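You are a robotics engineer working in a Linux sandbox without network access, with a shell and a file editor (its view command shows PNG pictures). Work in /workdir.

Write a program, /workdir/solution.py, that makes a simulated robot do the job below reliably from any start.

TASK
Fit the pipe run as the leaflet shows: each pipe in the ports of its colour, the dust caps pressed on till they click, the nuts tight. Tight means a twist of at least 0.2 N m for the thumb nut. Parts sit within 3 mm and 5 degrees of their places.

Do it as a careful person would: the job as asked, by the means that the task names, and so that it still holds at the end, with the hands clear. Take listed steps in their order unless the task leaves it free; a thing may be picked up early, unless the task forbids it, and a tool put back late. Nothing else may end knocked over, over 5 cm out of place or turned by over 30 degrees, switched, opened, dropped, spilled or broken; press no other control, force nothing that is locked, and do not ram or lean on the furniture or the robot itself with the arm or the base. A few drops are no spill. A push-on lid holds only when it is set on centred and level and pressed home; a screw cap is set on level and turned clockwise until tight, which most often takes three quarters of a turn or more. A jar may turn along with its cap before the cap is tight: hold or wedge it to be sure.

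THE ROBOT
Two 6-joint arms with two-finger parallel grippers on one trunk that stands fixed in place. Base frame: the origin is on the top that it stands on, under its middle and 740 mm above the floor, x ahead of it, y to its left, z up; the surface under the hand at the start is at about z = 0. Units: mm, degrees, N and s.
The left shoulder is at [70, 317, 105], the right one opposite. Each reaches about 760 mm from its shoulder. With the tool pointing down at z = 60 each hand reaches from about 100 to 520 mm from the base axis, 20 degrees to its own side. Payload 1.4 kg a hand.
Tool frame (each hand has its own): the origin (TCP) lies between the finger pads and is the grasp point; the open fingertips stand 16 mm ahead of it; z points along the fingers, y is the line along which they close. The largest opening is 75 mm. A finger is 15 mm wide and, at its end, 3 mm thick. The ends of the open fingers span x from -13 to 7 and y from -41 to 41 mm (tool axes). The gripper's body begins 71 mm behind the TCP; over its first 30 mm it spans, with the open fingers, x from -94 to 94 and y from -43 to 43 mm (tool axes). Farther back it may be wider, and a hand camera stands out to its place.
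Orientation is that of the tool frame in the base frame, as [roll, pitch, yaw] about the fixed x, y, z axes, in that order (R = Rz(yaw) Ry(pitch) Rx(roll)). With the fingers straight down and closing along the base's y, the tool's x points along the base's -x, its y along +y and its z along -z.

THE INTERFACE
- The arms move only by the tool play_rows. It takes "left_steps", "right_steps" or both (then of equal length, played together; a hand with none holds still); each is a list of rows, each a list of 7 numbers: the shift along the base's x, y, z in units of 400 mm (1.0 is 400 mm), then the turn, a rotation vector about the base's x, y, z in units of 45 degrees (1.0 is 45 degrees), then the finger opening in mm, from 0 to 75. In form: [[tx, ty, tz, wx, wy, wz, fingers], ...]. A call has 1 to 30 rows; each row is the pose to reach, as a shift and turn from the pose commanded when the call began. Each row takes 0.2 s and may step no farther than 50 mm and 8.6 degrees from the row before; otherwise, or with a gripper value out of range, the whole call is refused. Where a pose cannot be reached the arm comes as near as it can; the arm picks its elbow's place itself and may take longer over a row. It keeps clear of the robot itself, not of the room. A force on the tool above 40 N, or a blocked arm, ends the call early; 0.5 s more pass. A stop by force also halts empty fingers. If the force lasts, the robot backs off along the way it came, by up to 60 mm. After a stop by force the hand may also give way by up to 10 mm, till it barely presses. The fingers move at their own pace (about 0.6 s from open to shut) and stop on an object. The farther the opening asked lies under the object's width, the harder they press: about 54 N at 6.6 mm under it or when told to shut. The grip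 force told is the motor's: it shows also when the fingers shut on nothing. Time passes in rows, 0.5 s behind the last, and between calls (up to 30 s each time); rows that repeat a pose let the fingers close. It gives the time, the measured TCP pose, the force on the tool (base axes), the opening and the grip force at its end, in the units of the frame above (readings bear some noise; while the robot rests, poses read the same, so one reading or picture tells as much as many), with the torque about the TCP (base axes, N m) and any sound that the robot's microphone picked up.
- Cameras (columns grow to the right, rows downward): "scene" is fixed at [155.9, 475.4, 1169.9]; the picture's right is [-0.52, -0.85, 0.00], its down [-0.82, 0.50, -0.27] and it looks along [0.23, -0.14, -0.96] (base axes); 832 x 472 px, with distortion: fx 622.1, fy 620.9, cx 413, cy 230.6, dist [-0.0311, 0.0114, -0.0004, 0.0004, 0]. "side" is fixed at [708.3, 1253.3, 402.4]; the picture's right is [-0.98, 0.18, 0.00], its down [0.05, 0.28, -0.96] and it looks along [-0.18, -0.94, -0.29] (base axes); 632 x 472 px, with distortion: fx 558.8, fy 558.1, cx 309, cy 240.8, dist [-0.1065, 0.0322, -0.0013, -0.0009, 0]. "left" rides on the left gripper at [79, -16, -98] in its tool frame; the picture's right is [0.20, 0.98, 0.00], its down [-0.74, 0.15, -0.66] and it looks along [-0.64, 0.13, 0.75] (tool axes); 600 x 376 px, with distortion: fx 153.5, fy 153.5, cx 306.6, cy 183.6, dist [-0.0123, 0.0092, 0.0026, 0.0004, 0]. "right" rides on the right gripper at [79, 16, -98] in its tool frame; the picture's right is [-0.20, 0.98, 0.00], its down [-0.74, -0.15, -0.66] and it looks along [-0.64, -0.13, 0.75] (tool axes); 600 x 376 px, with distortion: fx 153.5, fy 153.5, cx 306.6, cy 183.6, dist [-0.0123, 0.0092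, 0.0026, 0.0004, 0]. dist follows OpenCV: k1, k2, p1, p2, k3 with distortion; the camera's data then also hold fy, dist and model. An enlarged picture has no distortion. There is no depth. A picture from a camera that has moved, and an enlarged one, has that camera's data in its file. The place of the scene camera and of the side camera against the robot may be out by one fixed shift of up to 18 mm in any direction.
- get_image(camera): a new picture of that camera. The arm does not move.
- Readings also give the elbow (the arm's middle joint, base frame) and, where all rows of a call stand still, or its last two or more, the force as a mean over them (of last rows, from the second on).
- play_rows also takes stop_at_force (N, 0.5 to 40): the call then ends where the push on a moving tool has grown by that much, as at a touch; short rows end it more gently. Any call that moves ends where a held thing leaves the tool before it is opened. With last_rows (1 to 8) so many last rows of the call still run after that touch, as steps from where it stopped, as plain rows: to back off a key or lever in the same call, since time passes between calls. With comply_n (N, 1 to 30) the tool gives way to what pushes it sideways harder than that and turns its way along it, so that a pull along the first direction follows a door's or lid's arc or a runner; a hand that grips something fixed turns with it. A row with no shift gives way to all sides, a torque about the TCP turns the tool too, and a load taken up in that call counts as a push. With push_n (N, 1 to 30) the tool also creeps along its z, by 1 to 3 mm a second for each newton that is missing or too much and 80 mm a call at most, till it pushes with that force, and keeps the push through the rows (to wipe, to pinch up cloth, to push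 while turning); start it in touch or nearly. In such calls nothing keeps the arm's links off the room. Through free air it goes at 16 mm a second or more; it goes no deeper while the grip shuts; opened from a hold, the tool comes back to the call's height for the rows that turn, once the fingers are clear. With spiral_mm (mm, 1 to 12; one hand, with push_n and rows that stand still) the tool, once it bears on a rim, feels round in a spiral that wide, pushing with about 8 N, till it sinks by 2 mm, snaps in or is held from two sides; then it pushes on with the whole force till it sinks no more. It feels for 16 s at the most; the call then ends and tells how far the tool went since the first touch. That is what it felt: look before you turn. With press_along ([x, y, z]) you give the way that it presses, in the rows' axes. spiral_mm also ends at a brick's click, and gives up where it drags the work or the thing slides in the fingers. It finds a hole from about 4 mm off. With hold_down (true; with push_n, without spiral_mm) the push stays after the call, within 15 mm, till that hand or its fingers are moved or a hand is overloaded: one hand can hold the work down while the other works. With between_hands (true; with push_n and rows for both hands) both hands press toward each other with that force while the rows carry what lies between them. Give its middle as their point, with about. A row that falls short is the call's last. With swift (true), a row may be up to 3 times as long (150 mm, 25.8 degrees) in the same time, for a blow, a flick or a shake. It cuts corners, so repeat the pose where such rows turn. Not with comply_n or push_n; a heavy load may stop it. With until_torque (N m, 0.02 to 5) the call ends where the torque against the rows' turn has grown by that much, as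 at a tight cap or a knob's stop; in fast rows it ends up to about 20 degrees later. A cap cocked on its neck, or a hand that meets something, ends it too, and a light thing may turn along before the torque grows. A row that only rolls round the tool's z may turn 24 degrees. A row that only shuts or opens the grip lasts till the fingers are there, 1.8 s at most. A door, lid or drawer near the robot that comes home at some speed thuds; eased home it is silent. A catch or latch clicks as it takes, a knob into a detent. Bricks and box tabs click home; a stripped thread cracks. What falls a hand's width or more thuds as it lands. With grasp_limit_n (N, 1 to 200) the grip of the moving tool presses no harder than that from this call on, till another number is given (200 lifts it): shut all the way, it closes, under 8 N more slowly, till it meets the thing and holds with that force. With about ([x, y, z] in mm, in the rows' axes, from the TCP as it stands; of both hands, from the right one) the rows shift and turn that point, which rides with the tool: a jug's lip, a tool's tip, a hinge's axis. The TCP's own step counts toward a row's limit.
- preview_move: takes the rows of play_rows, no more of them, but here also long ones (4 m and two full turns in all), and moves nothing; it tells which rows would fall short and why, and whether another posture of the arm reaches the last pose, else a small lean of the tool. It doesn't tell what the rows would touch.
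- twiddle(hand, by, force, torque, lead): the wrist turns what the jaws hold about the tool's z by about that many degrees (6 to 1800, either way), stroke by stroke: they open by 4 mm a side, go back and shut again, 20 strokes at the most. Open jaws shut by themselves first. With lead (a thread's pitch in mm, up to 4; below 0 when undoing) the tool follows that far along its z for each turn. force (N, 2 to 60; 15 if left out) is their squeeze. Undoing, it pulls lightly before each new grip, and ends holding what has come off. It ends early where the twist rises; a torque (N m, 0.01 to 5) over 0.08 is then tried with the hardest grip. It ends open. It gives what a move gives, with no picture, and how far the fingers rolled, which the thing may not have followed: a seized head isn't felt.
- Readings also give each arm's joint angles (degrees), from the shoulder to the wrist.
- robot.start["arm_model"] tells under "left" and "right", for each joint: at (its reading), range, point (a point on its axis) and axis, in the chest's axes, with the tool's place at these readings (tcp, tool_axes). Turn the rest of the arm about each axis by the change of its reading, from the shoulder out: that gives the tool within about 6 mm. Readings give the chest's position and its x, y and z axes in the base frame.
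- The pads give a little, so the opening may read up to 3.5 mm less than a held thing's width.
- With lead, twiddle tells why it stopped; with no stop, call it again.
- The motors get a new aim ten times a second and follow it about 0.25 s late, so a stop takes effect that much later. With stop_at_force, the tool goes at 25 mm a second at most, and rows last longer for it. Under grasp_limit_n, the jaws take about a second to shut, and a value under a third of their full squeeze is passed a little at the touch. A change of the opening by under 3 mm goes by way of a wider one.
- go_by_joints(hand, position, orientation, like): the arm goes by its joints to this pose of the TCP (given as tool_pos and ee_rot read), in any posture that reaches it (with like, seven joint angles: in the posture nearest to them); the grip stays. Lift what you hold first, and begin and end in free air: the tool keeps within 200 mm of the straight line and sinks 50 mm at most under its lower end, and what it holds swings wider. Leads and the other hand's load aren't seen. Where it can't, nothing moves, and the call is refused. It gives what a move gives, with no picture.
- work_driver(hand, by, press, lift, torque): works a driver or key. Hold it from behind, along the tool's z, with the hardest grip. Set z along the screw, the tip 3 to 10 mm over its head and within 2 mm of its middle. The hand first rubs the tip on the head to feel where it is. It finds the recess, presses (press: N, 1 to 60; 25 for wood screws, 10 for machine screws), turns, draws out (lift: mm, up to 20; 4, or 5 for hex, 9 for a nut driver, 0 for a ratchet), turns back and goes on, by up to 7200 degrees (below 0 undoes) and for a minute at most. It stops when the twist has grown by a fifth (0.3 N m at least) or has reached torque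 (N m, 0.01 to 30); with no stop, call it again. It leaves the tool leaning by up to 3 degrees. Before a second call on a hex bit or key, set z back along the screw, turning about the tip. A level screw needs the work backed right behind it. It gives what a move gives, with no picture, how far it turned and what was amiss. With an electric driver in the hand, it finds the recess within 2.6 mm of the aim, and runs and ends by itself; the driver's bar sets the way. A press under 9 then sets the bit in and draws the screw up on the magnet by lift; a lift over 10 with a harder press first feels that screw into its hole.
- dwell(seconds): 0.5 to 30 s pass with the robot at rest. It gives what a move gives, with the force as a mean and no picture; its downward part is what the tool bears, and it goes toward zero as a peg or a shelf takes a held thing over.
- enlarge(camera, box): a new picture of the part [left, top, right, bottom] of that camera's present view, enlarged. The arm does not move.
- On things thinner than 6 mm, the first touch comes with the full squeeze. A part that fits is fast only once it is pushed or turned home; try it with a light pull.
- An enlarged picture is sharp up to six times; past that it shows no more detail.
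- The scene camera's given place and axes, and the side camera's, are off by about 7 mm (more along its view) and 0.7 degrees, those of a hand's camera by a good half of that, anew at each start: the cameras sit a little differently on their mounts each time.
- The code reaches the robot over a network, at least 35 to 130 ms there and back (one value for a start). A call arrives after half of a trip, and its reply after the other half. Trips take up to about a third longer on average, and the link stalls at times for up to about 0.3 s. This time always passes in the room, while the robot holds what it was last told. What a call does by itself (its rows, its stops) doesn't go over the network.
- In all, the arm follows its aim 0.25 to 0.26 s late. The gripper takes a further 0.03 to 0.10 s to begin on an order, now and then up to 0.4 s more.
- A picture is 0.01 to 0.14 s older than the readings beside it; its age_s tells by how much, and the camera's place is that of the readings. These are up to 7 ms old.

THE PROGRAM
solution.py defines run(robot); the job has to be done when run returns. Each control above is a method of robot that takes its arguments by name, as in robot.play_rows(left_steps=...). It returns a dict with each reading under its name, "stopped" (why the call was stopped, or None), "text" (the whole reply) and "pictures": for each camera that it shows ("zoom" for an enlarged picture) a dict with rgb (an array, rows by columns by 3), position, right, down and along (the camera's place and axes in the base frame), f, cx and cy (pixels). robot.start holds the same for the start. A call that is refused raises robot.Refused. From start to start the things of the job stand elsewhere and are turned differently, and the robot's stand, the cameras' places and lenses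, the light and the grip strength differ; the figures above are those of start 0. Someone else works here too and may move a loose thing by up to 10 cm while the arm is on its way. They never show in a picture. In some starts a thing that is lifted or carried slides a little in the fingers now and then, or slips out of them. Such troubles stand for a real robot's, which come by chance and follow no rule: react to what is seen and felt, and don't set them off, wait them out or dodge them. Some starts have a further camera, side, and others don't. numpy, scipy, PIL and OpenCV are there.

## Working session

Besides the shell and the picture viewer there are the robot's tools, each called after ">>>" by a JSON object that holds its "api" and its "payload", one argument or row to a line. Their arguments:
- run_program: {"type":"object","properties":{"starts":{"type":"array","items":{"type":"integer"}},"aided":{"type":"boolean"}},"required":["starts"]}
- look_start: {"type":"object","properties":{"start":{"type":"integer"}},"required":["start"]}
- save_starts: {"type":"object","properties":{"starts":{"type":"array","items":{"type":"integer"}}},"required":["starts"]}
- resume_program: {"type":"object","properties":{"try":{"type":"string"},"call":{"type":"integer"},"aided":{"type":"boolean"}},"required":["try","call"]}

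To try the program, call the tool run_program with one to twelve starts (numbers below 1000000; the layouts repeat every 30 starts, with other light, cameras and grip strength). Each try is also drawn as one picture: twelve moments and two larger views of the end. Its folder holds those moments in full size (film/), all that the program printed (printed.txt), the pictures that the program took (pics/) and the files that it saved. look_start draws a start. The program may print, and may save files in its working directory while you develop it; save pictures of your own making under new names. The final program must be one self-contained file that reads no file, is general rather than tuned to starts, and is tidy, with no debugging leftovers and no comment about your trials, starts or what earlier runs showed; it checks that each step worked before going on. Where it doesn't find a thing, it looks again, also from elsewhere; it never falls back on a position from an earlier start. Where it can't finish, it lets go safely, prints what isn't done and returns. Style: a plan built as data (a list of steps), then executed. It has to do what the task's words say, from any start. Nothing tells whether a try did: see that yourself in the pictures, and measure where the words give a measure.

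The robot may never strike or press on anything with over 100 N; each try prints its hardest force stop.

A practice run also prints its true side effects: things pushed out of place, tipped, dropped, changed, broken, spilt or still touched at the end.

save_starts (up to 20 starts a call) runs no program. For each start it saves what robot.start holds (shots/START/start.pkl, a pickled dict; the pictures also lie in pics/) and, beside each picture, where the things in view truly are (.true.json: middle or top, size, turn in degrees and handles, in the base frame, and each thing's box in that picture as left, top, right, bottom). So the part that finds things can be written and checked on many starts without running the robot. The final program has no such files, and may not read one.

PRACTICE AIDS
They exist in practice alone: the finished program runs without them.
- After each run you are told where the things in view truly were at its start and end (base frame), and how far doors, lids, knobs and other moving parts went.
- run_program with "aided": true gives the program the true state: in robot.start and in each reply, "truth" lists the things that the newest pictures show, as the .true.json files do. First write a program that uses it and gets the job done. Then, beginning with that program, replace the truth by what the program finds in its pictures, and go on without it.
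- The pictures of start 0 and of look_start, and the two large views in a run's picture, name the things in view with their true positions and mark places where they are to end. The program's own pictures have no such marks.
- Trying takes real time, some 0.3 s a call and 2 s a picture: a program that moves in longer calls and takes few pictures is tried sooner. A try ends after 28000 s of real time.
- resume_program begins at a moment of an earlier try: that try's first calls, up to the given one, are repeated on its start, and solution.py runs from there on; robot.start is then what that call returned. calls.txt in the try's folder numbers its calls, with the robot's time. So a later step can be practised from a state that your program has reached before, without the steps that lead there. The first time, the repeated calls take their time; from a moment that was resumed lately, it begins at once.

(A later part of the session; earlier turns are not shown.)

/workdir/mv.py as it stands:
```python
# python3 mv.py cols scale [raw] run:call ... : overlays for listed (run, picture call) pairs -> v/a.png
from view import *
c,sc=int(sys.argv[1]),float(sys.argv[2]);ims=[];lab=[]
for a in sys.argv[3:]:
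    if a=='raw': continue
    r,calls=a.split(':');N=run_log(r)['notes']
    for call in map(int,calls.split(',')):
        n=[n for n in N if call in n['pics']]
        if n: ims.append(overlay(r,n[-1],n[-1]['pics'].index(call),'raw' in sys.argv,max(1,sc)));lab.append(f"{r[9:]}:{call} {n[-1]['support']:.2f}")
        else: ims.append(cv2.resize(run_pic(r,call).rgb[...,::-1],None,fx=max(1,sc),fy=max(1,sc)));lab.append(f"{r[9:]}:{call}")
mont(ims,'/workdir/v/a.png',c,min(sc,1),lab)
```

>>> {"api": "run_program", "payload": {
  "starts": [0,1,3,4,6,9,13,14,15,16,17,18]
}}

```text
start 0: the program ran to its end; ended at 358 s after 202 calls; force stops 0; side effects: pipe cap is still touched; picture: runs/017_start0/film.png
truly, at the start (base frame, mm): red banded pipe middle [626.0, 333.0, 23.0], turned -127.0 degrees; yellow banded pipe middle [681.0, 480.0, 27.0], turned -45.0 degrees; blue banded pipe middle [707.0, 506.0, 27.0], turned -45.0 degrees; green banded pipe middle [786.0, 585.0, 39.0], turned -45.0 degrees; purple banded pipe middle [759.0, 559.0, 39.0], turned -45.0 degrees; black clamp block middle [348.0, 188.0, 9.0], turned -140.0 degrees; black clamp block middle [371.0, -112.0, 9.0], turned -158.0 degrees; brown clamp block middle [196.0, 65.0, 12.0], turned 42.0 degrees; brown clamp block middle [371.0, 70.0, 12.0], turned -133.0 degrees; cream clamp block middle [190.0, 269.0, 8.0], turned 30.0 degrees; cream clamp block middle [443.0, 135.0, 8.0], turned 135.0 degrees; thumb nut middle [260.0, 416.0, 10.0], turned -60.0 degrees; thumb nut middle [307.0, -171.0, 10.0], turned -145.0 degrees; thumb nut middle [135.0, -69.0, 10.0], turned 145.0 degrees; thumb nut middle [252.0, 134.0, 10.0], turned -100.0 degrees; dust cap middle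 [122.0, 374.0, 9.0], turned -9.0 degrees
truly, at the end (base frame, mm): red banded pipe middle [626.0, 333.0, 23.0], turned -127.0 degrees; yellow banded pipe middle [681.0, 480.0, 27.0], turned -45.0 degrees; blue banded pipe middle [707.0, 506.0, 27.0], turned -45.0 degrees; green banded pipe middle [786.0, 585.0, 39.0], turned -45.0 degrees; purple banded pipe middle [759.0, 559.0, 39.0], turned -45.0 degrees; black clamp block middle [348.0, 188.0, 9.0], turned -140.0 degrees; black clamp block middle [371.0, -112.0, 9.0], turned -158.0 degrees; brown clamp block middle [196.0, 65.0, 12.0], turned 42.0 degrees; brown clamp block middle [371.0, 70.0, 12.0], turned -133.0 degrees; cream clamp block middle [190.0, 269.0, 8.0], turned 30.0 degrees; cream clamp block middle [443.0, 135.0, 8.0], turned 135.0 degrees; thumb nut middle [260.0, 416.0, 10.0], turned -60.0 degrees; thumb nut middle [307.0, -171.0, 10.0], turned -145.0 degrees; thumb nut middle [135.0, -69.0, 10.0], turned 145.0 degrees; thumb nut middle [252.0, 134.0, 10.0], turned -100.0 degrees; dust cap middle [122.0, 374.0, 9.0], turned -9.0 degrees
Stopped, since no free way for the left arm.
While standing back: no free way for the left arm.
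While standing back: no free way for the left arm.
While standing back: no free way for the left arm.
Not done: press the dust caps on; lay the black blocks; plug in the short pipes; lay the brown blocks; plug in the long pipes; lay the cream blocks; tighten the thumb nuts.
2 345.4 93 735 10

start 1: the program ran to its end; ended at 2075 s after 1200 calls; force stops 0; side effects: none; picture: runs/017_start1/film.png
truly, at the start (base frame, mm): red banded pipe middle [342.0, 595.0, 27.0], turned 0.0 degrees; yellow banded pipe middle [226.0, 455.0, 23.0], turned 6.0 degrees; blue banded pipe middle [342.0, 558.0, 27.0], turned 0.0 degrees; green banded pipe middle [342.0, 669.0, 39.0], turned 0.0 degrees; purple banded pipe middle [342.0, 632.0, 39.0], turned 0.0 degrees; black clamp block middle [242.0, 0.0, 9.0], turned 178.0 degrees; black clamp block middle [401.0, 31.0, 9.0], turned -103.0 degrees; brown clamp block middle [135.0, -180.0, 12.0], turned -87.0 degrees; brown clamp block middle [419.0, 230.0, 12.0], turned 179.0 degrees; cream clamp block middle [84.0, 159.0, 8.0], turned -129.0 degrees; cream clamp block middle [358.0, -29.0, 8.0], turned -92.0 degrees; thumb nut middle [65.0, -57.0, 10.0], turned 111.0 degrees; thumb nut middle [391.0, -223.0, 10.0], turned -130.0 degrees; thumb nut middle [395.0, -96.0, 10.0], turned 103.0 degrees; thumb nut middle [569.0, -7.0, 10.0], turned 68.0 degrees; dust cap middle [514.0, -92.0, 9.0], turned 143.0 degrees
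truly, at the end (base frame, mm): red banded pipe middle [278.0, 281.0, 43.0], turned 90.0 degrees; yellow banded pipe middle [308.0, 279.0, 43.0], turned -90.0 degrees; blue banded pipe middle [338.0, 280.0, 43.0], turned -90.0 degrees; green banded pipe middle [292.0, 280.0, 55.0], turned -90.0 degrees; purple banded pipe middle [322.0, 281.0, 55.0], turned -90.0 degrees; black clamp block middle [308.0, 325.0, 49.0], turned -90.0 degrees; black clamp block middle [308.0, 235.0, 49.0], turned -90.0 degrees; brown clamp block middle [308.0, 235.0, 70.0], turned 90.0 degrees; brown clamp block middle [308.0, 326.0, 70.0], turned -90.0 degrees; cream clamp block middle [307.0, 236.0, 90.0], turned -90.0 degrees; cream clamp block middle [307.0, 325.0, 90.0], turned -90.0 degrees; thumb nut middle [363.0, 235.0, 108.0], turned -166.0 degrees; thumb nut middle [251.0, 325.0, 108.0], turned -1.0 degrees; thumb nut middle [363.0, 325.0, 108.0], turned 163.0 degrees; thumb nut middle [251.0, 235.0, 108.0], turned 116.0 degrees; dust cap middle [246.0, 132.0, 43.0], turned -178.0 degrees
The pipe run is fitted.
19 2074.8 278 2672 1

start 3: the program ran to its end; ended at 2354 s after 1371 calls; force stops 0; side effects: none; picture: runs/017_start3/film.png
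truly, at the start (base frame, mm): red banded pipe middle [429.0, 243.0, 23.0], turned 163.0 degrees; yellow banded pipe middle [257.0, -54.0, 25.0], turned -156.0 degrees; blue banded pipe middle [342.0, 58.0, 27.0], turned 0.0 degrees; green banded pipe middle [342.0, 169.0, 39.0], turned 0.0 degrees; purple banded pipe middle [342.0, 132.0, 39.0], turned 0.0 degrees; black clamp block middle [261.0, -469.0, 9.0], turned -110.0 degrees; black clamp block middle [320.0, -590.0, 9.0], turned 180.0 degrees; brown clamp block middle [101.0, -427.0, 12.0], turned -104.0 degrees; brown clamp block middle [450.0, -532.0, 12.0], turned -94.0 degrees; cream clamp block middle [143.0, -569.0, 8.0], turned 20.0 degrees; cream clamp block middle [507.0, -653.0, 8.0], turned -149.0 degrees; thumb nut middle [414.0, -707.0, 10.0], turned 152.0 degrees; thumb nut middle [342.0, -706.0, 10.0], turned 92.0 degrees; thumb nut middle [182.0, -286.0, 10.0], turned -157.0 degrees; thumb nut middle [422.0, -400.0, 10.0], turned -28.0 degrees; dust cap middle [152.0, -674.0, 9.0], turned 24.0 degrees
truly, at the end (base frame, mm): red banded pipe middle [277.0, -220.0, 43.0], turned 90.0 degrees; yellow banded pipe middle [307.0, -221.0, 43.0], turned 90.0 degrees; blue banded pipe middle [337.0, -220.0, 43.0], turned -90.0 degrees; green banded pipe middle [292.0, -221.0, 55.0], turned -90.0 degrees; purple banded pipe middle [322.0, -219.0, 55.0], turned -90.0 degrees; black clamp block middle [307.0, -175.0, 49.0], turned -90.0 degrees; black clamp block middle [307.0, -265.0, 49.0], turned -90.0 degrees; brown clamp block middle [307.0, -265.0, 70.0], turned -90.0 degrees; brown clamp block middle [307.0, -176.0, 70.0], turned -90.0 degrees; cream clamp block middle [306.0, -176.0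, 90.0], turned 90.0 degrees; cream clamp block middle [306.0, -265.0, 90.0], turned -90.0 degrees; thumb nut middle [251.0, -175.0, 108.0], turned 161.0 degrees; thumb nut middle [363.0, -265.0, 108.0], turned 152.0 degrees; thumb nut middle [251.0, -265.0, 108.0], turned -91.0 degrees; thumb nut middle [363.0, -175.0, 108.0], turned -5.0 degrees; dust cap middle [246.0, -72.0, 43.0], turned 153.0 degrees
The pipe run is fitted.
19 2354.0 288 3059 1

start 4: the program ran to its end; ended at 2148 s after 1178 calls; force stops 0; side effects: none; picture: runs/017_start4/film.png
truly, at the start (base frame, mm): red banded pipe middle [400.0, 440.0, 23.0], turned -157.0 degrees; yellow banded pipe middle [366.0, 108.0, 25.0], turned -49.0 degrees; blue banded pipe middle [342.0, 258.0, 27.0], turned 0.0 degrees; green banded pipe middle [342.0, 369.0, 39.0], turned 0.0 degrees; purple banded pipe middle [342.0, 332.0, 39.0], turned 0.0 degrees; black clamp block middle [230.0, -251.0, 9.0], turned -86.0 degrees; black clamp block middle [421.0, -255.0, 9.0], turned -92.0 degrees; brown clamp block middle [291.0, -303.0, 12.0], turned -87.0 degrees; brown clamp block middle [260.0, -544.0, 12.0], turned 100.0 degrees; cream clamp block middle [256.0, -360.0, 8.0], turned -83.0 degrees; cream clamp block middle [539.0, -336.0, 8.0], turned -98.0 degrees; thumb nut middle [169.0, 21.0, 10.0], turned -19.0 degrees; thumb nut middle [17.0, -194.0, 10.0], turned 24.0 degrees; thumb nut middle [310.0, -437.0, 10.0], turned 13.0 degrees; thumb nut middle [81.0, -426.0, 10.0], turned -161.0 degrees; dust cap middle [419.0, -307.0, 9.0], turned 57.0 degrees
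truly, at the end (base frame, mm): red banded pipe middle [277.0, -21.0, 43.0], turned 90.0 degrees; yellow banded pipe middle [307.0, -20.0, 43.0], turned -90.0 degrees; blue banded pipe middle [337.0, -20.0, 43.0], turned -90.0 degrees; green banded pipe middle [292.0, -19.0, 55.0], turned -90.0 degrees; purple banded pipe middle [322.0, -20.0, 55.0], turned -90.0 degrees; black clamp block middle [307.0, -66.0, 49.0], turned -90.0 degrees; black clamp block middle [307.0, 24.0, 49.0], turned -90.0 degrees; brown clamp block middle [307.0, 25.0, 70.0], turned -90.0 degrees; brown clamp block middle [308.0, -66.0, 70.0], turned 90.0 degrees; cream clamp block middle [307.0, -65.0, 90.0], turned -90.0 degrees; cream clamp block middle [307.0, 25.0, 90.0], turned -90.0 degrees; thumb nut middle [363.0, 25.0, 108.0], turned -8.0 degrees; thumb nut middle [251.0, -65.0, 108.0], turned -153.0 degrees; thumb nut middle [363.0, -65.0, 108.0], turned 45.0 degrees; thumb nut middle [251.0, 25.0, 108.0], turned -45.0 degrees; dust cap middle [246.0, -168.0, 43.0], turned 96.0 degrees
The pipe run is fitted.
19 2147.7 261 2691 1

start 6: the program ran to its end; ended at 1965 s after 1111 calls; force stops 0; side effects: none; picture: runs/017_start6/film.png
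truly, at the start (base frame, mm): red banded pipe middle [342.0, 445.0, 27.0], turned 0.0 degrees; yellow banded pipe middle [323.0, 621.0, 23.0], turned 159.0 degrees; blue banded pipe middle [280.0, 315.0, 23.0], turned -178.0 degrees; green banded pipe middle [342.0, 519.0, 39.0], turned 0.0 degrees; purple banded pipe middle [342.0, 482.0, 39.0], turned 0.0 degrees; black clamp block middle [265.0, -93.0, 9.0], turned -85.0 degrees; black clamp block middle [434.0, -109.0, 9.0], turned -91.0 degrees; brown clamp block middle [355.0, -412.0, 12.0], turned -113.0 degrees; brown clamp block middle [455.0, -157.0, 12.0], turned 87.0 degrees; cream clamp block middle [261.0, -190.0, 8.0], turned 79.0 degrees; cream clamp block middle [529.0, -209.0, 8.0], turned -91.0 degrees; thumb nut middle [165.0, -36.0, 10.0], turned -35.0 degrees; thumb nut middle [380.0, -286.0, 10.0], turned 28.0 degrees; thumb nut middle [634.0, -202.0, 10.0], turned 5.0 degrees; thumb nut middle [57.0, -160.0, 10.0], turned -105.0 degrees; dust cap middle [503.0, -273.0, 9.0], turned -122.0 degrees
truly, at the end (base frame, mm): red banded pipe middle [277.0, 130.0, 43.0], turned -90.0 degrees; yellow banded pipe middle [307.0, 130.0, 43.0], turned 90.0 degrees; blue banded pipe middle [337.0, 130.0, 43.0], turned -90.0 degrees; green banded pipe middle [292.0, 129.0, 55.0], turned -90.0 degrees; purple banded pipe middle [322.0, 130.0, 55.0], turned -90.0 degrees; black clamp block middle [306.0, 175.0, 49.0], turned -90.0 degrees; black clamp block middle [307.0, 84.0, 49.0], turned -90.0 degrees; brown clamp block middle [307.0, 84.0, 70.0], turned -90.0 degrees; brown clamp block middle [307.0, 175.0, 70.0], turned 90.0 degrees; cream clamp block middle [307.0, 176.0, 90.0], turned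 90.0 degrees; cream clamp block middle [307.0, 84.0, 90.0], turned -90.0 degrees; thumb nut middle [363.0, 175.0, 108.0], turned -7.0 degrees; thumb nut middle [363.0, 85.0, 108.0], turned 78.0 degrees; thumb nut middle [251.0, 175.0, 108.0], turned 53.0 degrees; thumb nut middle [251.0, 85.0, 108.0], turned -35.0 degrees; dust cap middle [246.0, -18.0, 43.0], turned 29.0 degrees
The pipe run is fitted.
19 1964.9 234 2474 0

start 9: the program ran to its end; ended at 1199 s after 819 calls; force stops 0; side effects: pipe blue is still touched; picture: runs/017_start9/film.png
truly, at the start (base frame, mm): red banded pipe middle [248.0, 618.0, 23.0], turned -159.0 degrees; yellow banded pipe middle [342.0, 371.0, 27.0], turned 0.0 degrees; blue banded pipe middle [330.0, 269.0, 25.0], turned 148.0 degrees; green banded pipe middle [342.0, 519.0, 39.0], turned 0.0 degrees; purple banded pipe middle [342.0, 482.0, 39.0], turned 0.0 degrees; black clamp block middle [424.0, -410.0, 9.0], turned 116.0 degrees; black clamp block middle [470.0, -109.0, 9.0], turned 88.0 degrees; brown clamp block middle [249.0, -378.0, 12.0], turned 1.0 degrees; brown clamp block middle [589.0, -217.0, 12.0], turned -90.0 degrees; cream clamp block middle [125.0, 0.0, 8.0], turned -13.0 degrees; cream clamp block middle [310.0, -167.0, 8.0], turned 120.0 degrees; thumb nut middle [451.0, -301.0, 10.0], turned -65.0 degrees; thumb nut middle [195.0, 109.0, 10.0], turned 67.0 degrees; thumb nut middle [444.0, -47.0, 10.0], turned -66.0 degrees; thumb nut middle [346.0, -67.0, 10.0], turned -50.0 degrees; dust cap middle [337.0, -288.0, 9.0], turned -2.0 degrees
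truly, at the end (base frame, mm): red banded pipe middle [248.0, 618.0, 23.0], turned -159.0 degrees; yellow banded pipe middle [307.0, 131.0, 43.0], turned -90.0 degrees; blue banded pipe middle [53.0, 531.0, 141.0], turned -89.0 degrees; green banded pipe middle [342.0, 519.0, 39.0], turned 0.0 degrees; purple banded pipe middle [342.0, 482.0, 39.0], turned 0.0 degrees; black clamp block middle [307.0, 84.0, 49.0], turned 90.0 degrees; black clamp block middle [306.0, 175.0, 49.0], turned 90.0 degrees; brown clamp block middle [249.0, -378.0, 12.0], turned 1.0 degrees; brown clamp block middle [589.0, -217.0, 12.0], turned -90.0 degrees; cream clamp block middle [125.0, 0.0, 8.0], turned -13.0 degrees; cream clamp block middle [310.0, -167.0, 8.0], turned 120.0 degrees; thumb nut middle [451.0, -301.0, 10.0], turned -65.0 degrees; thumb nut middle [195.0, 109.0, 10.0], turned 67.0 degrees; thumb nut middle [444.0, -47.0, 10.0], turned -66.0 degrees; thumb nut middle [346.0, -67.0, 10.0], turned -50.0 degrees; dust cap middle [246.0, -18.0, 43.0], turned 47.0 degrees
Stopped, since no free way for the left arm.
While standing back: no free way for the left arm.
Not done: plug in the short pipes; lay the brown blocks; plug in the long pipes; lay the cream blocks; tighten the thumb nuts.
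7 1198.8 241 1744 10

start 13: the program ran to its end; ended at 2058 s after 1208 calls; force stops 0; side effects: none; picture: runs/017_start13/film.png
truly, at the start (base frame, mm): red banded pipe middle [253.0, 309.0, 25.0], turned -134.0 degrees; yellow banded pipe middle [342.0, 421.0, 27.0], turned 0.0 degrees; blue banded pipe middle [342.0, 458.0, 27.0], turned 0.0 degrees; green banded pipe middle [342.0, 569.0, 39.0], turned 0.0 degrees; purple banded pipe middle [342.0, 532.0, 39.0], turned 0.0 degrees; black clamp block middle [101.0, 22.0, 9.0], turned -153.0 degrees; black clamp block middle [375.0, -72.0, 9.0], turned -167.0 degrees; brown clamp block middle [256.0, -107.0, 12.0], turned -85.0 degrees; brown clamp block middle [502.0, -118.0, 12.0], turned -89.0 degrees; cream clamp block middle [28.0, -134.0, 8.0], turned -81.0 degrees; cream clamp block middle [425.0, -337.0, 8.0], turned -4.0 degrees; thumb nut middle [242.0, -165.0, 10.0], turned 130.0 degrees; thumb nut middle [351.0, -309.0, 10.0], turned 172.0 degrees; thumb nut middle [284.0, -298.0, 10.0], turned 94.0 degrees; thumb nut middle [524.0, -252.0, 10.0], turned 12.0 degrees; dust cap middle [133.0, -133.0, 9.0], turned -49.0 degrees
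truly, at the end (base frame, mm): red banded pipe middle [277.0, 179.0, 43.0], turned 90.0 degrees; yellow banded pipe middle [307.0, 180.0, 43.0], turned -90.0 degrees; blue banded pipe middle [337.0, 180.0, 43.0], turned -90.0 degrees; green banded pipe middle [292.0, 180.0, 55.0], turned -90.0 degrees; purple banded pipe middle [322.0, 180.0, 55.0], turned -90.0 degrees; black clamp block middle [307.0, 225.0, 49.0], turned -90.0 degrees; black clamp block middle [307.0, 136.0, 49.0], turned -90.0 degrees; brown clamp block middle [307.0, 225.0, 70.0], turned -90.0 degrees; brown clamp block middle [308.0, 135.0, 70.0], turned -90.0 degrees; cream clamp block middle [307.0, 225.0, 90.0], turned -90.0 degrees; cream clamp block middle [307.0, 134.0, 90.0], turned 90.0 degrees; thumb nut middle [363.0, 225.0, 108.0], turned 174.0 degrees; thumb nut middle [251.0, 225.0, 108.0], turned -124.0 degrees; thumb nut middle [363.0, 135.0, 108.0], turned 164.0 degrees; thumb nut middle [251.0, 135.0, 108.0], turned 67.0 degrees; dust cap middle [368.0, 328.0, 43.0], turned -55.0 degrees
The pipe run is fitted.
19 2057.6 265 2614 1

start 14: the program ran to its end; ended at 1951 s after 1123 calls; force stops 0; side effects: none; picture: runs/017_start14/film.png
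truly, at the start (base frame, mm): red banded pipe middle [342.0, 195.0, 27.0], turned 0.0 degrees; yellow banded pipe middle [342.0, 121.0, 27.0], turned 0.0 degrees; blue banded pipe middle [344.0, 52.0, 25.0], turned 172.0 degrees; green banded pipe middle [342.0, 269.0, 39.0], turned 0.0 degrees; purple banded pipe middle [342.0, 232.0, 39.0], turned 0.0 degrees; black clamp block middle [162.0, -306.0, 9.0], turned -161.0 degrees; black clamp block middle [440.0, -124.0, 9.0], turned -22.0 degrees; brown clamp block middle [257.0, -402.0, 12.0], turned -90.0 degrees; brown clamp block middle [425.0, -348.0, 12.0], turned -2.0 degrees; cream clamp block middle [228.0, -468.0, 8.0], turned -92.0 degrees; cream clamp block middle [448.0, -610.0, 8.0], turned -83.0 degrees; thumb nut middle [311.0, -548.0, 10.0], turned 161.0 degrees; thumb nut middle [451.0, -222.0, 10.0], turned -1.0 degrees; thumb nut middle [110.0, -447.0, 10.0], turned -17.0 degrees; thumb nut middle [417.0, -525.0, 10.0], turned 28.0 degrees; dust cap middle [123.0, -533.0, 9.0], turned 83.0 degrees
truly, at the end (base frame, mm): red banded pipe middle [277.0, -119.0, 43.0], turned -90.0 degrees; yellow banded pipe middle [308.0, -120.0, 43.0], turned -90.0 degrees; blue banded pipe middle [338.0, -121.0, 43.0], turned 90.0 degrees; green banded pipe middle [292.0, -119.0, 55.0], turned -90.0 degrees; purple banded pipe middle [322.0, -120.0, 55.0], turned -90.0 degrees; black clamp block middle [308.0, -165.0, 49.0], turned -90.0 degrees; black clamp block middle [308.0, -74.0, 49.0], turned -90.0 degrees; brown clamp block middle [307.0, -75.0, 70.0], turned -90.0 degrees; brown clamp block middle [307.0, -166.0, 70.0], turned 90.0 degrees; cream clamp block middle [307.0, -76.0, 90.0],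 turned -90.0 degrees; cream clamp block middle [307.0, -166.0, 90.0], turned -90.0 degrees; thumb nut middle [363.0, -75.0, 108.0], turned -137.0 degrees; thumb nut middle [251.0, -75.0, 108.0], turned -42.0 degrees; thumb nut middle [251.0, -165.0, 108.0], turned 92.0 degrees; thumb nut middle [363.0, -165.0, 108.0], turned 71.0 degrees; dust cap middle [368.0, 28.0, 43.0], turned -144.0 degrees
The pipe run is fitted.
19 1950.7 254 2485 0

start 15: the program ran to its end; ended at 2057 s after 1166 calls; force stops 0; side effects: none; picture: runs/017_start15/film.png
truly, at the start (base frame, mm): red banded pipe middle [342.0, 595.0, 27.0], turned 0.0 degrees; yellow banded pipe middle [331.0, 456.0, 25.0], turned -21.0 degrees; blue banded pipe middle [305.0, 746.0, 23.0], turned 154.0 degrees; green banded pipe middle [342.0, 669.0, 39.0], turned 0.0 degrees; purple banded pipe middle [342.0, 632.0, 39.0], turned 0.0 degrees; black clamp block middle [58.0, 152.0, 9.0], turned -115.0 degrees; black clamp block middle [272.0, -234.0, 9.0], turned -90.0 degrees; brown clamp block middle [155.0, -6.0, 12.0], turned 93.0 degrees; brown clamp block middle [500.0, -6.0, 12.0], turned -102.0 degrees; cream clamp block middle [311.0, -48.0, 8.0], turned -92.0 degrees; cream clamp block middle [405.0, -230.0, 8.0], turned -33.0 degrees; thumb nut middle [320.0, 10.0, 10.0], turned 149.0 degrees; thumb nut middle [143.0, -183.0, 10.0], turned 119.0 degrees; thumb nut middle [83.0, -111.0, 10.0], turned -68.0 degrees; thumb nut middle [388.0, 18.0, 10.0], turned -89.0 degrees; dust cap middle [171.0, -98.0, 9.0], turned -144.0 degrees
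truly, at the end (base frame, mm): red banded pipe middle [277.0, 280.0, 43.0], turned 90.0 degrees; yellow banded pipe middle [307.0, 279.0, 43.0], turned -90.0 degrees; blue banded pipe middle [337.0, 279.0, 43.0], turned 90.0 degrees; green banded pipe middle [292.0, 280.0, 55.0], turned -90.0 degrees; purple banded pipe middle [322.0, 280.0, 55.0], turned -90.0 degrees; black clamp block middle [308.0, 324.0, 49.0], turned -90.0 degrees; black clamp block middle [308.0, 235.0, 49.0], turned 90.0 degrees; brown clamp block middle [307.0, 325.0, 70.0], turned 90.0 degrees; brown clamp block middle [308.0, 235.0, 70.0], turned -90.0 degrees; cream clamp block middle [306.0, 324.0, 90.0], turned -90.0 degrees; cream clamp block middle [307.0, 235.0, 90.0], turned 90.0 degrees; thumb nut middle [363.0, 325.0, 108.0], turned 175.0 degrees; thumb nut middle [251.0, 235.0, 108.0], turned -120.0 degrees; thumb nut middle [363.0, 235.0, 108.0], turned -25.0 degrees; thumb nut middle [251.0, 325.0, 108.0], turned -106.0 degrees; dust cap middle [368.0, 132.0, 43.0], turned -22.0 degrees
The pipe run is fitted.
19 2057.2 251 2609 0

start 16: the program ran to its end; ended at 2128 s after 1162 calls; force stops 0; side effects: none; picture: runs/017_start16/film.png
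truly, at the start (base frame, mm): red banded pipe middle [342.0, 395.0, 27.0], turned 0.0 degrees; yellow banded pipe middle [238.0, 249.0, 25.0], turned -169.0 degrees; blue banded pipe middle [342.0, 358.0, 27.0], turned 0.0 degrees; green banded pipe middle [342.0, 469.0, 39.0], turned 0.0 degrees; purple banded pipe middle [342.0, 432.0, 39.0], turned 0.0 degrees; black clamp block middle [150.0, -77.0, 9.0], turned -138.0 degrees; black clamp block middle [423.0, -148.0, 9.0], turned -90.0 degrees; brown clamp block middle [266.0, -239.0, 12.0], turned -87.0 degrees; brown clamp block middle [401.0, -247.0, 12.0], turned -151.0 degrees; cream clamp block middle [378.0, -478.0, 8.0], turned 6.0 degrees; cream clamp block middle [541.0, -347.0, 8.0], turned -161.0 degrees; thumb nut middle [167.0, -294.0, 10.0], turned 122.0 degrees; thumb nut middle [314.0, -429.0, 10.0], turned 103.0 degrees; thumb nut middle [439.0, -18.0, 10.0], turned -161.0 degrees; thumb nut middle [-6.0, -198.0, 10.0], turned -6.0 degrees; dust cap middle [233.0, -318.0, 9.0], turned 88.0 degrees
truly, at the end (base frame, mm): red banded pipe middle [277.0, 80.0, 43.0], turned -90.0 degrees; yellow banded pipe middle [307.0, 80.0, 43.0], turned 90.0 degrees; blue banded pipe middle [337.0, 80.0, 43.0], turned -90.0 degrees; green banded pipe middle [292.0, 80.0, 55.0], turned -90.0 degrees; purple banded pipe middle [322.0, 80.0, 55.0], turned -90.0 degrees; black clamp block middle [306.0, 126.0, 49.0], turned -90.0 degrees; black clamp block middle [307.0, 34.0, 49.0], turned -90.0 degrees; brown clamp block middle [307.0, 34.0, 70.0], turned -90.0 degrees; brown clamp block middle [307.0, 125.0, 70.0], turned -90.0 degrees; cream clamp block middle [308.0, 125.0, 90.0], turned 90.0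 degrees; cream clamp block middle [306.0, 35.0, 90.0], turned -90.0 degrees; thumb nut middle [251.0, 35.0, 108.0], turned -124.0 degrees; thumb nut middle [363.0, 35.0, 108.0], turned 168.0 degrees; thumb nut middle [363.0, 125.0, 108.0], turned -144.0 degrees; thumb nut middle [251.0, 125.0, 108.0], turned -143.0 degrees; dust cap middle [246.0, 228.0, 43.0], turned -160.0 degrees
The pipe run is fitted.
19 2128.2 255 2629 1

start 17: the program ran to its end; ended at 2049 s after 1137 calls; force stops 0; side effects: none; picture: runs/017_start17/film.png
truly, at the start (base frame, mm): red banded pipe middle [342.0, 395.0, 27.0], turned 0.0 degrees; yellow banded pipe middle [342.0, 321.0, 27.0], turned 0.0 degrees; blue banded pipe middle [342.0, 358.0, 27.0], turned 0.0 degrees; green banded pipe middle [342.0, 469.0, 39.0], turned 0.0 degrees; purple banded pipe middle [342.0, 432.0, 39.0], turned 0.0 degrees; black clamp block middle [217.0, -468.0, 9.0], turned 141.0 degrees; black clamp block middle [419.0, 15.0, 9.0], turned 5.0 degrees; brown clamp block middle [55.0, -150.0, 12.0], turned -162.0 degrees; brown clamp block middle [329.0, -135.0, 12.0], turned 101.0 degrees; cream clamp block middle [393.0, -235.0, 8.0], turned -73.0 degrees; cream clamp block middle [310.0, -353.0, 8.0], turned 92.0 degrees; thumb nut middle [279.0, -233.0, 10.0], turned 11.0 degrees; thumb nut middle [208.0, -135.0, 10.0], turned -154.0 degrees; thumb nut middle [209.0, -379.0, 10.0], turned 95.0 degrees; thumb nut middle [520.0, -350.0, 10.0], turned -30.0 degrees; dust cap middle [150.0, -1.0, 9.0], turned 100.0 degrees
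truly, at the end (base frame, mm): red banded pipe middle [277.0, 80.0, 43.0], turned -90.0 degrees; yellow banded pipe middle [307.0, 79.0, 43.0], turned -90.0 degrees; blue banded pipe middle [337.0, 80.0, 43.0], turned -90.0 degrees; green banded pipe middle [292.0, 81.0, 55.0], turned -90.0 degrees; purple banded pipe middle [322.0, 81.0, 55.0], turned -90.0 degrees; black clamp block middle [307.0, 124.0, 49.0], turned -90.0 degrees; black clamp block middle [307.0, 36.0, 49.0], turned 90.0 degrees; brown clamp block middle [308.0, 36.0, 70.0], turned -90.0 degrees; brown clamp block middle [307.0, 125.0, 70.0], turned 90.0 degrees; cream clamp block middle [308.0, 126.0, 90.0], turned -90.0 degrees; cream clamp block middle [307.0, 34.0, 90.0], turned 90.0 degrees; thumb nut middle [363.0, 35.0, 108.0], turned 35.0 degrees; thumb nut middle [363.0, 125.0, 108.0], turned -139.0 degrees; thumb nut middle [251.0, 35.0, 108.0], turned 172.0 degrees; thumb nut middle [251.0, 125.0, 108.0], turned 26.0 degrees; dust cap middle [368.0, 228.0, 43.0], turned 160.0 degrees
The pipe run is fitted.
19 2049.1 251 2654 1

start 18: the program ran to its end; ended at 2165 s after 1193 calls; force stops 0; side effects: none; picture: runs/017_start18/film.png
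truly, at the start (base frame, mm): red banded pipe middle [444.0, 288.0, 23.0], turned 0.0 degrees; yellow banded pipe middle [342.0, 21.0, 27.0], turned 0.0 degrees; blue banded pipe middle [311.0, -7.0, 16.0], turned 180.0 degrees; green banded pipe middle [342.0, 169.0, 39.0], turned 0.0 degrees; purple banded pipe middle [342.0, 132.0, 39.0], turned 0.0 degrees; black clamp block middle [181.0, -766.0, 9.0], turned 89.0 degrees; black clamp block middle [376.0, -428.0, 9.0], turned 88.0 degrees; brown clamp block middle [193.0, -529.0, 12.0], turned -75.0 degrees; brown clamp block middle [508.0, -729.0, 12.0], turned 163.0 degrees; cream clamp block middle [156.0, -659.0, 8.0], turned 153.0 degrees; cream clamp block middle [368.0, -518.0, 8.0], turned 72.0 degrees; thumb nut middle [471.0, -569.0, 10.0], turned 146.0 degrees; thumb nut middle [228.0, -640.0, 10.0], turned -104.0 degrees; thumb nut middle [210.0, -446.0, 10.0], turned 118.0 degrees; thumb nut middle [508.0, -493.0, 10.0], turned 0.0 degrees; dust cap middle [168.0, -342.0, 9.0], turned -163.0 degrees
truly, at the end (base frame, mm): red banded pipe middle [277.0, -219.0, 43.0], turned -90.0 degrees; yellow banded pipe middle [307.0, -220.0, 43.0], turned 90.0 degrees; blue banded pipe middle [337.0, -220.0, 43.0], turned -90.0 degrees; green banded pipe middle [292.0, -220.0, 55.0], turned -90.0 degrees; purple banded pipe middle [323.0, -220.0, 55.0], turned 90.0 degrees; black clamp block middle [307.0, -265.0, 49.0], turned -90.0 degrees; black clamp block middle [307.0, -175.0, 49.0], turned 90.0 degrees; brown clamp block middle [308.0, -176.0, 70.0], turned -90.0 degrees; brown clamp block middle [308.0, -266.0, 70.0], turned 90.0 degrees; cream clamp block middle [307.0, -265.0, 90.0],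 turned -90.0 degrees; cream clamp block middle [307.0, -175.0, 90.0], turned 90.0 degrees; thumb nut middle [251.0, -265.0, 108.0], turned 161.0 degrees; thumb nut middle [363.0, -265.0, 108.0], turned -53.0 degrees; thumb nut middle [363.0, -175.0, 108.0], turned 177.0 degrees; thumb nut middle [251.0, -175.0, 108.0], turned 42.0 degrees; dust cap middle [246.0, -368.0, 43.0], turned -165.0 degrees
The pipe run is fitted.
19 2165.0 298 2752 1
```

```bash
cd /workdir && cp -r src src_017
grep -h TROUBLE runs/017_start{1,3,4,13,16,17,18}/log.txt | cut -c1-160; echo; grep -n -E "TROUBLE|carry|plan |SNAP" runs/017_start0/log.txt | cut -c1-190 | head -24; echo;  grep -n -E "TROUBLE|carry|plan |SNAP" runs/017_start9/log.txt | cut -c1-190 | sed -n '/SNAP 7/,$p' | head -40
```

```text
[676 881s] TROUBLE Trouble the cream block sits badly in the fingers
[819 1057s] TROUBLE Lost the thumb nut is not where it was
[1038 1786s] TROUBLE Trouble the right arm was stopped: it came too near the robot itself
[718 908s] TROUBLE Lost the cream block is not where it was
[163 246s] TROUBLE Lost the dust cap is not where it was
[201 297s] TROUBLE Lost the black block is not where it was
[306 425s] TROUBLE Lost the blue pipe is not where it was

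57:[55 57s] SNAP 0 dust cap
58:[55 57s] plan dust cap 0 direct left 9.47 first None
59:[55 57s] carry dust cap left 0 [  0. -36.   0.] [-5.29  0.   21.56] from [306.  62.  -0.] to [645. 395.  34.] tilt 0.02
67:[67 75s] off plan [ 0.66  0.14 -0.36 -0.02 -0.26  0.01] room [24.87 14.48] gap [ 4.1  14.31 38.19]
83:[86 96s] SNAP 1 dust cap
84:[86 96s] plan dust cap 0 direct left 4.68 first None
85:[86 96s] carry dust cap left 0 [ 0. -4.  0.] [-0.63  0.   20.95] from [364.  13.  -0.] to [436. 187.  34.] tilt 0.02
96:[101 120s] off plan [ 0.78  0.19  1.39 -0.13  0.31  0.02] room [19.41 12.75] gap [ 5.38 25.   39.57]
116:[124 143s] SNAP 2 dust cap
117:[124 143s] plan dust cap 0 direct left 11.81 first None
118:[124 143s] carry dust cap left 0 [ 0. 28.  0.] [ 4.23  0.   20.69] from [ 11. 164.  -0.] to [558. 483.  34.] tilt 0.02
119:[125 149s] TROUBLE Trouble no free way for the left arm
120:[128 155s] TROUBLE viewpoint no free way for the left arm
128:[147 224s] plan dust cap 0 direct left 12.15 first None
129:[147 224s] carry dust cap left 0 [ 0. 28.  0.] [ 4.23  0.   20.69] from [ 12. 164.   0.] to [558. 483.  34.] tilt 0.02
130:[148 249s] TROUBLE Trouble no free way for the left arm
139:[171 315s] plan dust cap 0 direct left 12.63 first None
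140:[171 315s] carry dust cap left 0 [ 0. 24.  0.] [ 3.66  0.   20.91] from [ 11. 165.   0.] to [558. 483.  34.] tilt 0.04
148:[181 345s] off plan [ 0.71  0.02 -0.12 -0.06 -0.57 -0.03] room [14.32  6.51] gap [ 3.57 12.47 37.69]
149:[181 345s] TROUBLE Trouble no free way for the left arm
154:[184 345s] TROUBLE Trouble no free way for the left arm
159:[187 345s] TROUBLE Trouble no free way for the left arm
164:[190 345s] TROUBLE Trouble no free way for the left arm
169:[193 345s] TROUBLE Trouble no free way for the left arm

349:[427 634s] SNAP 7 blue pipe
350:[427 634s] plan blue pipe 0 direct left 15.97 first None
351:[427 634s] carry blue pipe left 0 [-15.76 -23.84   3.35] [-84.85   1.76   6.15] from [323. 265.  42.] to [331. 128.  58.] tilt 0.06
361:[439 652s] off plan [-2.23  0.37  5.97 -5.86 -1.78  0.99] room [7.98 0.82] gap [11.25  8.18 47.78]
362:[439 652s] TROUBLE Trouble the blue pipe sits badly in the fingers
382:[476 719s] plan blue pipe 0 direct left 4.17 first None
383:[476 719s] carry blue pipe left 0 [16.  0.  0.] [-21.    -1.93   6.73] from [ 96. 665.  37.] to [331. 128.  58.] tilt 0.06
391:[486 742s] off plan [ 0.54  0.22 -0.3  -0.21  0.03  0.39] room [42.34 34.74] gap [ 5.96 11.33 45.72]
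397:[493 753s] off plan [ 1.73  0.08 -2.38  0.21  1.92 -0.03] room [44.39 36.74] gap [ 7.02 11.8  43.55]
434:[526 786s] off plan [ 1.37 -0.01 -2.2   4.4   1.32 -0.01] room [48.32 40.57] gap [ 6.54 13.61 43.26]
469:[557 817s] off plan [ 1.38 -0.04 -2.09  3.95  1.51  0.1 ] room [47.84 40.1 ] gap [ 6.71 14.37 43.41]
523:[609 869s] off plan [ 2.4  -0.07 -3.34  4.46  2.69 -0.41] room [49.52 41.73] gap [ 6.34 13.31 42.14]
561:[642 902s] off plan [ 2.75 -0.36 -3.65  7.83  2.96 -0.29] room [50.38 45.25] gap [ 5.24  9.57 41.62]
584:[669 929s] TROUBLE Trouble the blue pipe does not go on
605:[711 996s] plan blue pipe 0 direct left inf first (blue pipe left 18.37)
606:[711 996s] carry blue pipe left 1 [80.  0.  0.] [  0.   -12.01   2.12] from [ 72. 645.   6.] to [ 443. -372.   39.] tilt 0.00
617:[724 1017s] TROUBLE Trouble no free way for the left arm
633:[758 1092s] plan blue pipe 0 direct left inf first (blue pipe left 19.94)
634:[758 1092s] carry blue pipe left 1 [-79.69  -9.98   8.38] [-38.62  13.1    2.31] from [ 30. 544.   6.] to [ 483. -272.   39.] tilt 0.00
639:[766 1110s] TROUBLE Trouble something is in the way of the fingers at the blue pipe
647:[789 1157s] plan blue pipe 0 direct left inf first (blue pipe left 20.37)
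648:[789 1157s] carry blue pipe left 1 [-79.69   9.98  -8.38] [-34.88  12.57   2.22] from [ 30. 544.   6.] to [ 383. -332.   39.] tilt 0.00
656:[801 1179s] TROUBLE Trouble no free way for the left arm
661:[804 1179s] TROUBLE Trouble no free way for the left arm
666:[807 1179s] TROUBLE Trouble no free way for the left arm
671:[810 1179s] TROUBLE Trouble no free way for the left arm
676:[813 1179s] TROUBLE Trouble no free way for the left arm
```

```bash
cd /workdir && sed -n '351,362p;383,470p' runs/017_start9/log.txt | grep -v shows | sed -E 's/lag \[[^]]*\] //' | cut -c1-175
```

```text
[427 634s] carry blue pipe left 0 [-15.76 -23.84   3.35] [-84.85   1.76   6.15] from [323. 265.  42.] to [331. 128.  58.] tilt 0.06
[431 642s] correct l blue pipe pic [431] ok sup 0.60 n 127 moved [ 1.8 -0.4 -1.3 -1.  -0.6 -0.1] at [322. 266.  40.]
[433 644s] correct l blue pipe pic [433] ok sup 0.63 n 131 moved [-0.1  0.2 -0.   0.   0.1  0.1] at [322. 266.  40.]
[434 646s] grasp miss [-1.67 -1.44  1.58] push 2.61
[435 647s] grasp miss [-1.64 -1.33  1.32] push 5.53
[436 648s] grasp miss [-1.7  -1.19  1.21] push 7.95
[437 650s] closed 11.10 60.50 off [-0.45  0.    0.89 -0.01 -0.38  0.  ]
[439 652s] hold across 8.27 sup 0.55 [ 3.35  1.35 -2.25  5.68 -1.    1.65] SLID
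[439 652s] correct l blue pipe pic [439] ok sup 0.58 n 87 moved [ 0.2  0.2 -0.2  0.1  0.1  0.1] at [320. 262.  64.]
[439 652s] off plan [-2.23  0.37  5.97 -5.86 -1.78  0.99] room [7.98 0.82] gap [11.25  8.18 47.78]
[439 652s] TROUBLE Trouble the blue pipe sits badly in the fingers
[476 719s] carry blue pipe left 0 [16.  0.  0.] [-21.    -1.93   6.73] from [ 96. 665.  37.] to [331. 128.  58.] tilt 0.06
[479 734s] correct l blue pipe pic [479] ok sup 0.68 n 130 moved [ 0.1 -1.6 -3.2  0.2  0.9 -0.3] at [ 95. 665.  33.]
[481 736s] correct l blue pipe pic [481] ok sup 0.63 n 146 moved [-1.3  0.5  0.8 -0.1  0.  -0.2] at [ 96. 666.  35.]
[482 738s] grasp miss [-1.62  0.1   1.89] push 0.39
[483 739s] grasp miss [-0.1   0.35 -0.2 ] push 0.33
[484 740s] closed 10.80 60.20 off [ 0.23 -0.   -0.18 -0.24  0.03  0.  ]
[486 742s] hold across 1.00 sup 0.62 [-0.44 -0.08  0.3  -0.02  0.26 -0.37] 
[486 742s] correct l blue pipe pic [486] ok sup 0.62 n 107 moved [-0.3  0.   0.1 -0.   0.1 -0.4] at [ 95. 664.  60.]
[486 742s] off plan [ 0.54  0.22 -0.3  -0.21  0.03  0.39] room [42.34 34.74] gap [ 5.96 11.33 45.72]
[490 751s] hold across 0.82 sup 0.55 [-0.27 -0.2   0.7  -0.15  0.58  0.38] 
[490 751s] correct l blue pipe pic [490] ok sup 0.54 n 102 moved [-0.3 -0.2  0.3 -0.5  0.5  0.2] at [328. 127.  87.]
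[491 751s] correct l base plate pic [491] ok sup 0.62 n 437 moved [-0.3 -0.7  0.1 -0.1 -0.1  0.1] at [300. 128.   0.]
[493 753s] hold across 1.60 sup 0.54 [-0.73 -0.23  0.85  0.04  0.87  0.52] SLID
[493 753s] correct l blue pipe pic [493] ok sup 0.54 n 105 moved [-0.3 -0.1  0.3  0.   0.3  0.2] at [329. 129.  79.]
[493 753s] off plan [ 1.73  0.08 -2.38  0.21  1.92 -0.03] room [44.39 36.74] gap [ 7.02 11.8  43.55]
[494 753s] correct l base plate pic [494] ok sup 0.60 n 405 moved [-0.1  0.9  0.2  0.1  0.   0.1] at [302. 128.   0.]
[495 755s] step 18.00 miss [ 0.98 -0.58 21.23  0.96  0.6  17.97] F [-0.9 -0.3  1.9] push 0.68
[496 756s] step 18.00 miss [ 0.64 -0.3  20.05  0.6  -0.27 15.71] F [-0.5 -1.1  2.2] push 0.11
[497 757s] step 17.88 miss [-0.57 -1.45 19.07 -0.63 -1.38 13.94] F [ 3.9 -3.3  0.5] push -7.96
[498 758s] step 17.00 miss [-0.84 -1.76 18.8  -0.91 -1.7  13.5 ] F [ 3.4 -3.9  1.1] push -8.80
[499 759s] step 17.00 miss [-0.35 -1.19 18.78 -0.39 -1.11 14.59] F [ 4.4 -2.9  0.5] push -8.31
[500 760s] step 17.00 miss [-0.03 -0.82 18.47 -0.06 -0.74 14.57] F [ 2.8 -4.6  0.8] push -8.90
[501 762s] step 14.52 miss [-0.03 -0.39 16.03 -0.07 -0.24 12.36] F [ 0.6 -1.1  2.6] push 0.31
[502 763s] step 12.19 miss [-0.21 -0.54 14.87 -0.25 -0.38 10.77] F [ 0.5 -0.2  2.9] push 0.76
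[503 764s] step 10.82 miss [ 0.41  0.35 14.3   0.38  0.54 10.72] F [ 0.4 -0.1  3.6] push 2.09
[504 765s] step 10.51 miss [ 0.76  0.76 13.83  0.74  0.96 10.51] F [-1.   0.8  4. ] push 3.16
[505 766s] step 10.17 miss [ 0.8   0.68 13.42  0.77  0.85 10.06] F [-0.8  1.   4. ] push 4.00
[506 768s] step 9.74 miss [ 0.97  0.88 13.35  0.95  1.05 10.1 ] F [-1.8 -0.5  5.2] push 5.08
[507 768s] hold across 0.63 sup 0.58 [-0.48  0.01  0.53 -0.02  0.17  0.25] 
[507 768s] correct l blue pipe pic [507] ok sup 0.57 n 98 moved [-0.3  0.   0.3 -0.   0.2  0.2] at [332. 126.  70.]
[507 768s] ON RIM 0.00 0.00 [ 0.5   0.49 14.04  0.46  1.59 10.09]
[509 769s] hold across 0.49 sup 0.57 [ 0.12 -0.06  0.06  0.12 -0.17 -0.12] 
[509 769s] correct l blue pipe pic [509] ok sup 0.59 n 106 moved [ 0.1 -0.1  0.   0.1 -0.2 -0.1] at [330. 127.  78.]
[510 769s] correct l base plate pic [510] ok sup 0.61 n 362 moved [ 0.6  0.7 -0.   0.1 -0.1 -0. ] at [302. 127.   0.]
[511 770s] step 18.00 miss [-0.59 -2.15 19.59 -0.6  -1.98 17.68] F [-3.   2.  -0.3] push -0.19
[512 772s] step 18.00 miss [-0.27 -1.03 19.06 -0.28 -1.93 16.85] F [-3.1  2.3 -2. ] push -0.20
[513 773s] step 17.95 miss [ 1.86  1.88 19.14  1.86  1.17 18.44] F [-2.   0.6 -0.2] push -1.77
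[514 774s] step 18.00 miss [ 1.32  1.3  19.34  1.31  2.35 18.49] F [-1.   1.7  0.1] push -0.84
[515 775s] step 18.00 miss [-1.33 -1.83 19.61 -1.36 -0.77 16.66] F [-3.3  2.8 -1.8] push -0.81
[516 776s] step 18.00 miss [-0.8  -1.55 19.33 -0.82 -1.73 16.65] F [-3.   2.4 -1.6] push -1.69
[517 777s] step 15.99 miss [ 0.09 -0.77 17.76  0.07 -0.54 15.27] F [-3.1  2.  -2.5] push -0.81
[518 779s] step 14.52 miss [ 0.67 -0.07 16.12  0.66  0.15 14.11] F [-1.   0.2  1.5] push 0.44
[519 780s] step 13.11 miss [-0.23 -0.68 14.71 -0.25 -0.36 11.99] F [0.4 0.5 1.8] push 1.52
[520 781s] step 11.35 miss [-0.75 -0.43 14.25 -0.78  0.02 10.82] F [-1.3 -0.3  3.1] push 2.40
[521 782s] step 10.53 miss [-0.57 -0.21 14.06 -0.6   0.24 10.79] F [-1.7  0.3  5.2] push 3.80
[522 783s] step 10.43 miss [-0.54 -0.17 14.05 -0.57  0.27 10.79] F [-2.3  0.9  5.2] push 5.16
[523 783s] hold across 0.23 sup 0.56 [-0.16 -0.    0.43 -0.01  0.06  0.06] 
[523 783s] correct l blue pipe pic [523] ok sup 0.54 n 100 moved [-0.   0.   0.1  0.   0.   0. ] at [331. 128.  71.]
[523 783s] ON RIM 0.00 0.00 [-0.58 -0.14 14.21 -0.6   0.48 10.9 ]
[526 786s] hold across 3.65 sup 0.59 [ 0.55  0.11 -0.29 -4.27 -0.61 -0.36] SLID
[526 786s] correct l blue pipe pic [526] ok sup 0.58 n 108 moved [ 0.  0. -0. -0. -0. -0.] at [332. 128.  77.]
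[526 786s] off plan [ 1.37 -0.01 -2.2   4.4   1.32 -0.01] room [48.32 40.57] gap [ 6.54 13.61 43.26]
[527 786s] correct l base plate pic [527] ok sup 0.59 n 410 moved [-0.2 -0.3 -0.   0.  -0.   0.1] at [301. 128.   0.]
[528 788s] step 18.00 miss [ 2.4   2.01 18.23  2.37 -0.05 21.31] F [-2.8  1.8 -0.1] push 0.73
[529 789s] step 18.00 miss [ 0.59  2.34 16.82  0.59  0.72 17.18] F [-2.7  3.4 -1.1] push -0.36
[530 790s] step 17.00 miss [-0.42  0.92 17.03 -0.43 -0.82 16.5 ] F [-1.9  2.9 -1.4] push -1.67
[531 791s] step 17.00 miss [-0.15  0.71 17.08 -0.15 -0.92 16.51] F [-0.7  2.4 -0.8] push -1.67
[532 792s] step 17.00 miss [-0.16  0.65 17.07 -0.17 -0.85 16.51] F [-2.4  1.8 -0.2] push -1.67
[533 793s] step 17.00 miss [-0.1   0.88 17.11 -0.1  -0.6  16.58] F [-1.4  2.6 -1.2] push -1.67
[534 795s] step 14.85 miss [ 1.26  2.49 16.89  1.26  0.99 17.39] F [-1.9  1.4 -0.7] push 0.79
[535 796s] step 15.14 miss [ 0.52  1.65 14.62  0.52  0.17 13.55] F [-2.2  3.2 -1.2] push -0.41
[536 797s] step 12.08 miss [ 0.65  1.59 14.29  0.64  0.12 13.05] F [-3.1  4.2 -1.4] push 0.65
[537 798s] step 11.67 miss [ 0.65  1.41 14.01  0.64  0.11 12.68] F [-2.7  3.4  0.3] push 1.91
[538 799s] step 11.34 miss [ 0.74  1.56 13.93  0.73  0.24 12.56] F [-2.4  3.8  1. ] push 3.33
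[539 800s] step 11.24 miss [ 1.66  2.56 13.21  1.65  1.19 12.1 ] F [-2.5  2.4  2.8] push 3.85
[540 802s] step 10.65 miss [ 1.51  2.39 13.    1.5   1.01 11.77] F [-1.   2.2  4.5] push 5.11
[541 802s] hold across 1.98 sup 0.54 [-0.68 -0.05  0.22  0.01  0.82  0.5 ] SLID
[541 802s] correct l blue pipe pic [541] ok sup 0.56 n 107 moved [-0.1 -0.   0.1 -0.   0.1  0.1] at [336. 127.  71.]
[541 802s] ON RIM 0.00 1.50 [ 0.09  1.38 15.14  0.04  1.91 10.41]
[544 804s] hold across 0.31 sup 0.56 [-0.06 -0.21  0.11  0.17  0.16 -0.06] 
[544 804s] correct l blue pipe pic [544] ok sup 0.59 n 113 moved [-0.  -0.1  0.1  0.2  0.1  0. ] at [329. 128.  78.]
[545 804s] correct l base plate pic [545] ok sup 0.56 n 372 moved [-0.6 -0.1  0.3 -0.  -0.   0.1] at [301. 128.   1.]
[546 806s] step 18.00 miss [ 1.65 -0.36 19.59  1.63  1.99 19.97] F [-2.5  2.   0.2] push 0.16
[547 807s] step 18.00 miss [ 0.08 -1.75 17.82  0.07  0.18 15.88] F [-3.   3.3 -1.2] push -1.25
[548 808s] step 14.85 miss [-0.13 -1.6  17.57 -0.15 -0.22 15.2 ] F [ 0.  -1.4  1.7] push -0.01
[549 810s] step 14.39 miss [-0.77 -2.3  16.55 -0.8  -0.91 13.55] F [ 1.2 -0.8  2. ] push 0.97
[550 811s] step 13.05 miss [-0.73 -2.29 14.81 -0.76 -0.81 11.38] F [ 0.5 -0.1  3.5] push 1.17
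[551 812s] step 11.09 miss [-0.69 -2.25 14.76 -0.73 -0.77 11.33] F [ 0.4 -1.8  3.8] push 2.74
[552 813s] step 11.04 miss [-0.43 -1.37 13.99 -0.47  0.45 10.46] F [-1.9  0.9  4.4] push 3.44
[553 814s] step 10.22 miss [-0.88 -1.46 13.65 -0.93  0.52  9.56] F [-1.3  0.6  4.9] push 4.19
[554 815s] step 9.60 miss [-0.63 -1.19 13.53 -0.68  0.8   9.65] F [-3.2  1.5  6.3] push 5.40
[555 815s] hold across 0.89 sup 0.55 [ 0.17  0.09  0.15 -0.03 -0.35 -0.11] 
[555 815s] correct l blue pipe pic [555] ok sup 0.57 n 103 moved [-0.   0.   0.1  0.  -0.   0. ] at [331. 128.  70.]
[555 815s] ON RIM 0.00 -1.50 [-0.72 -1.25 13.64 -0.77  0.97  9.89]
[557 817s] hold across 1.74 sup 0.53 [ 0.76  0.17 -0.58  0.12 -0.82 -0.59] SLID
[557 817s] correct l blue pipe pic [557] ok sup 0.54 n 108 moved [ 0.   0.  -0.1  0.2 -0.  -0.1] at [328. 128.  78.]
[557 817s] off plan [ 1.38 -0.04 -2.09  3.95  1.51  0.1 ] room [47.84 40.1 ] gap [ 6.71 14.37 43.41]
[558 817s] correct l base plate pic [558] ok sup 0.57 n 343 moved [ 0.4  0.5  0.1  0.  -0.1  0. ] at [302. 127.   0.]
```

```bash
cd /workdir && python3 mv.py 2 1.4 017_start9:507,510,523,526
```

```text
(no output)
```

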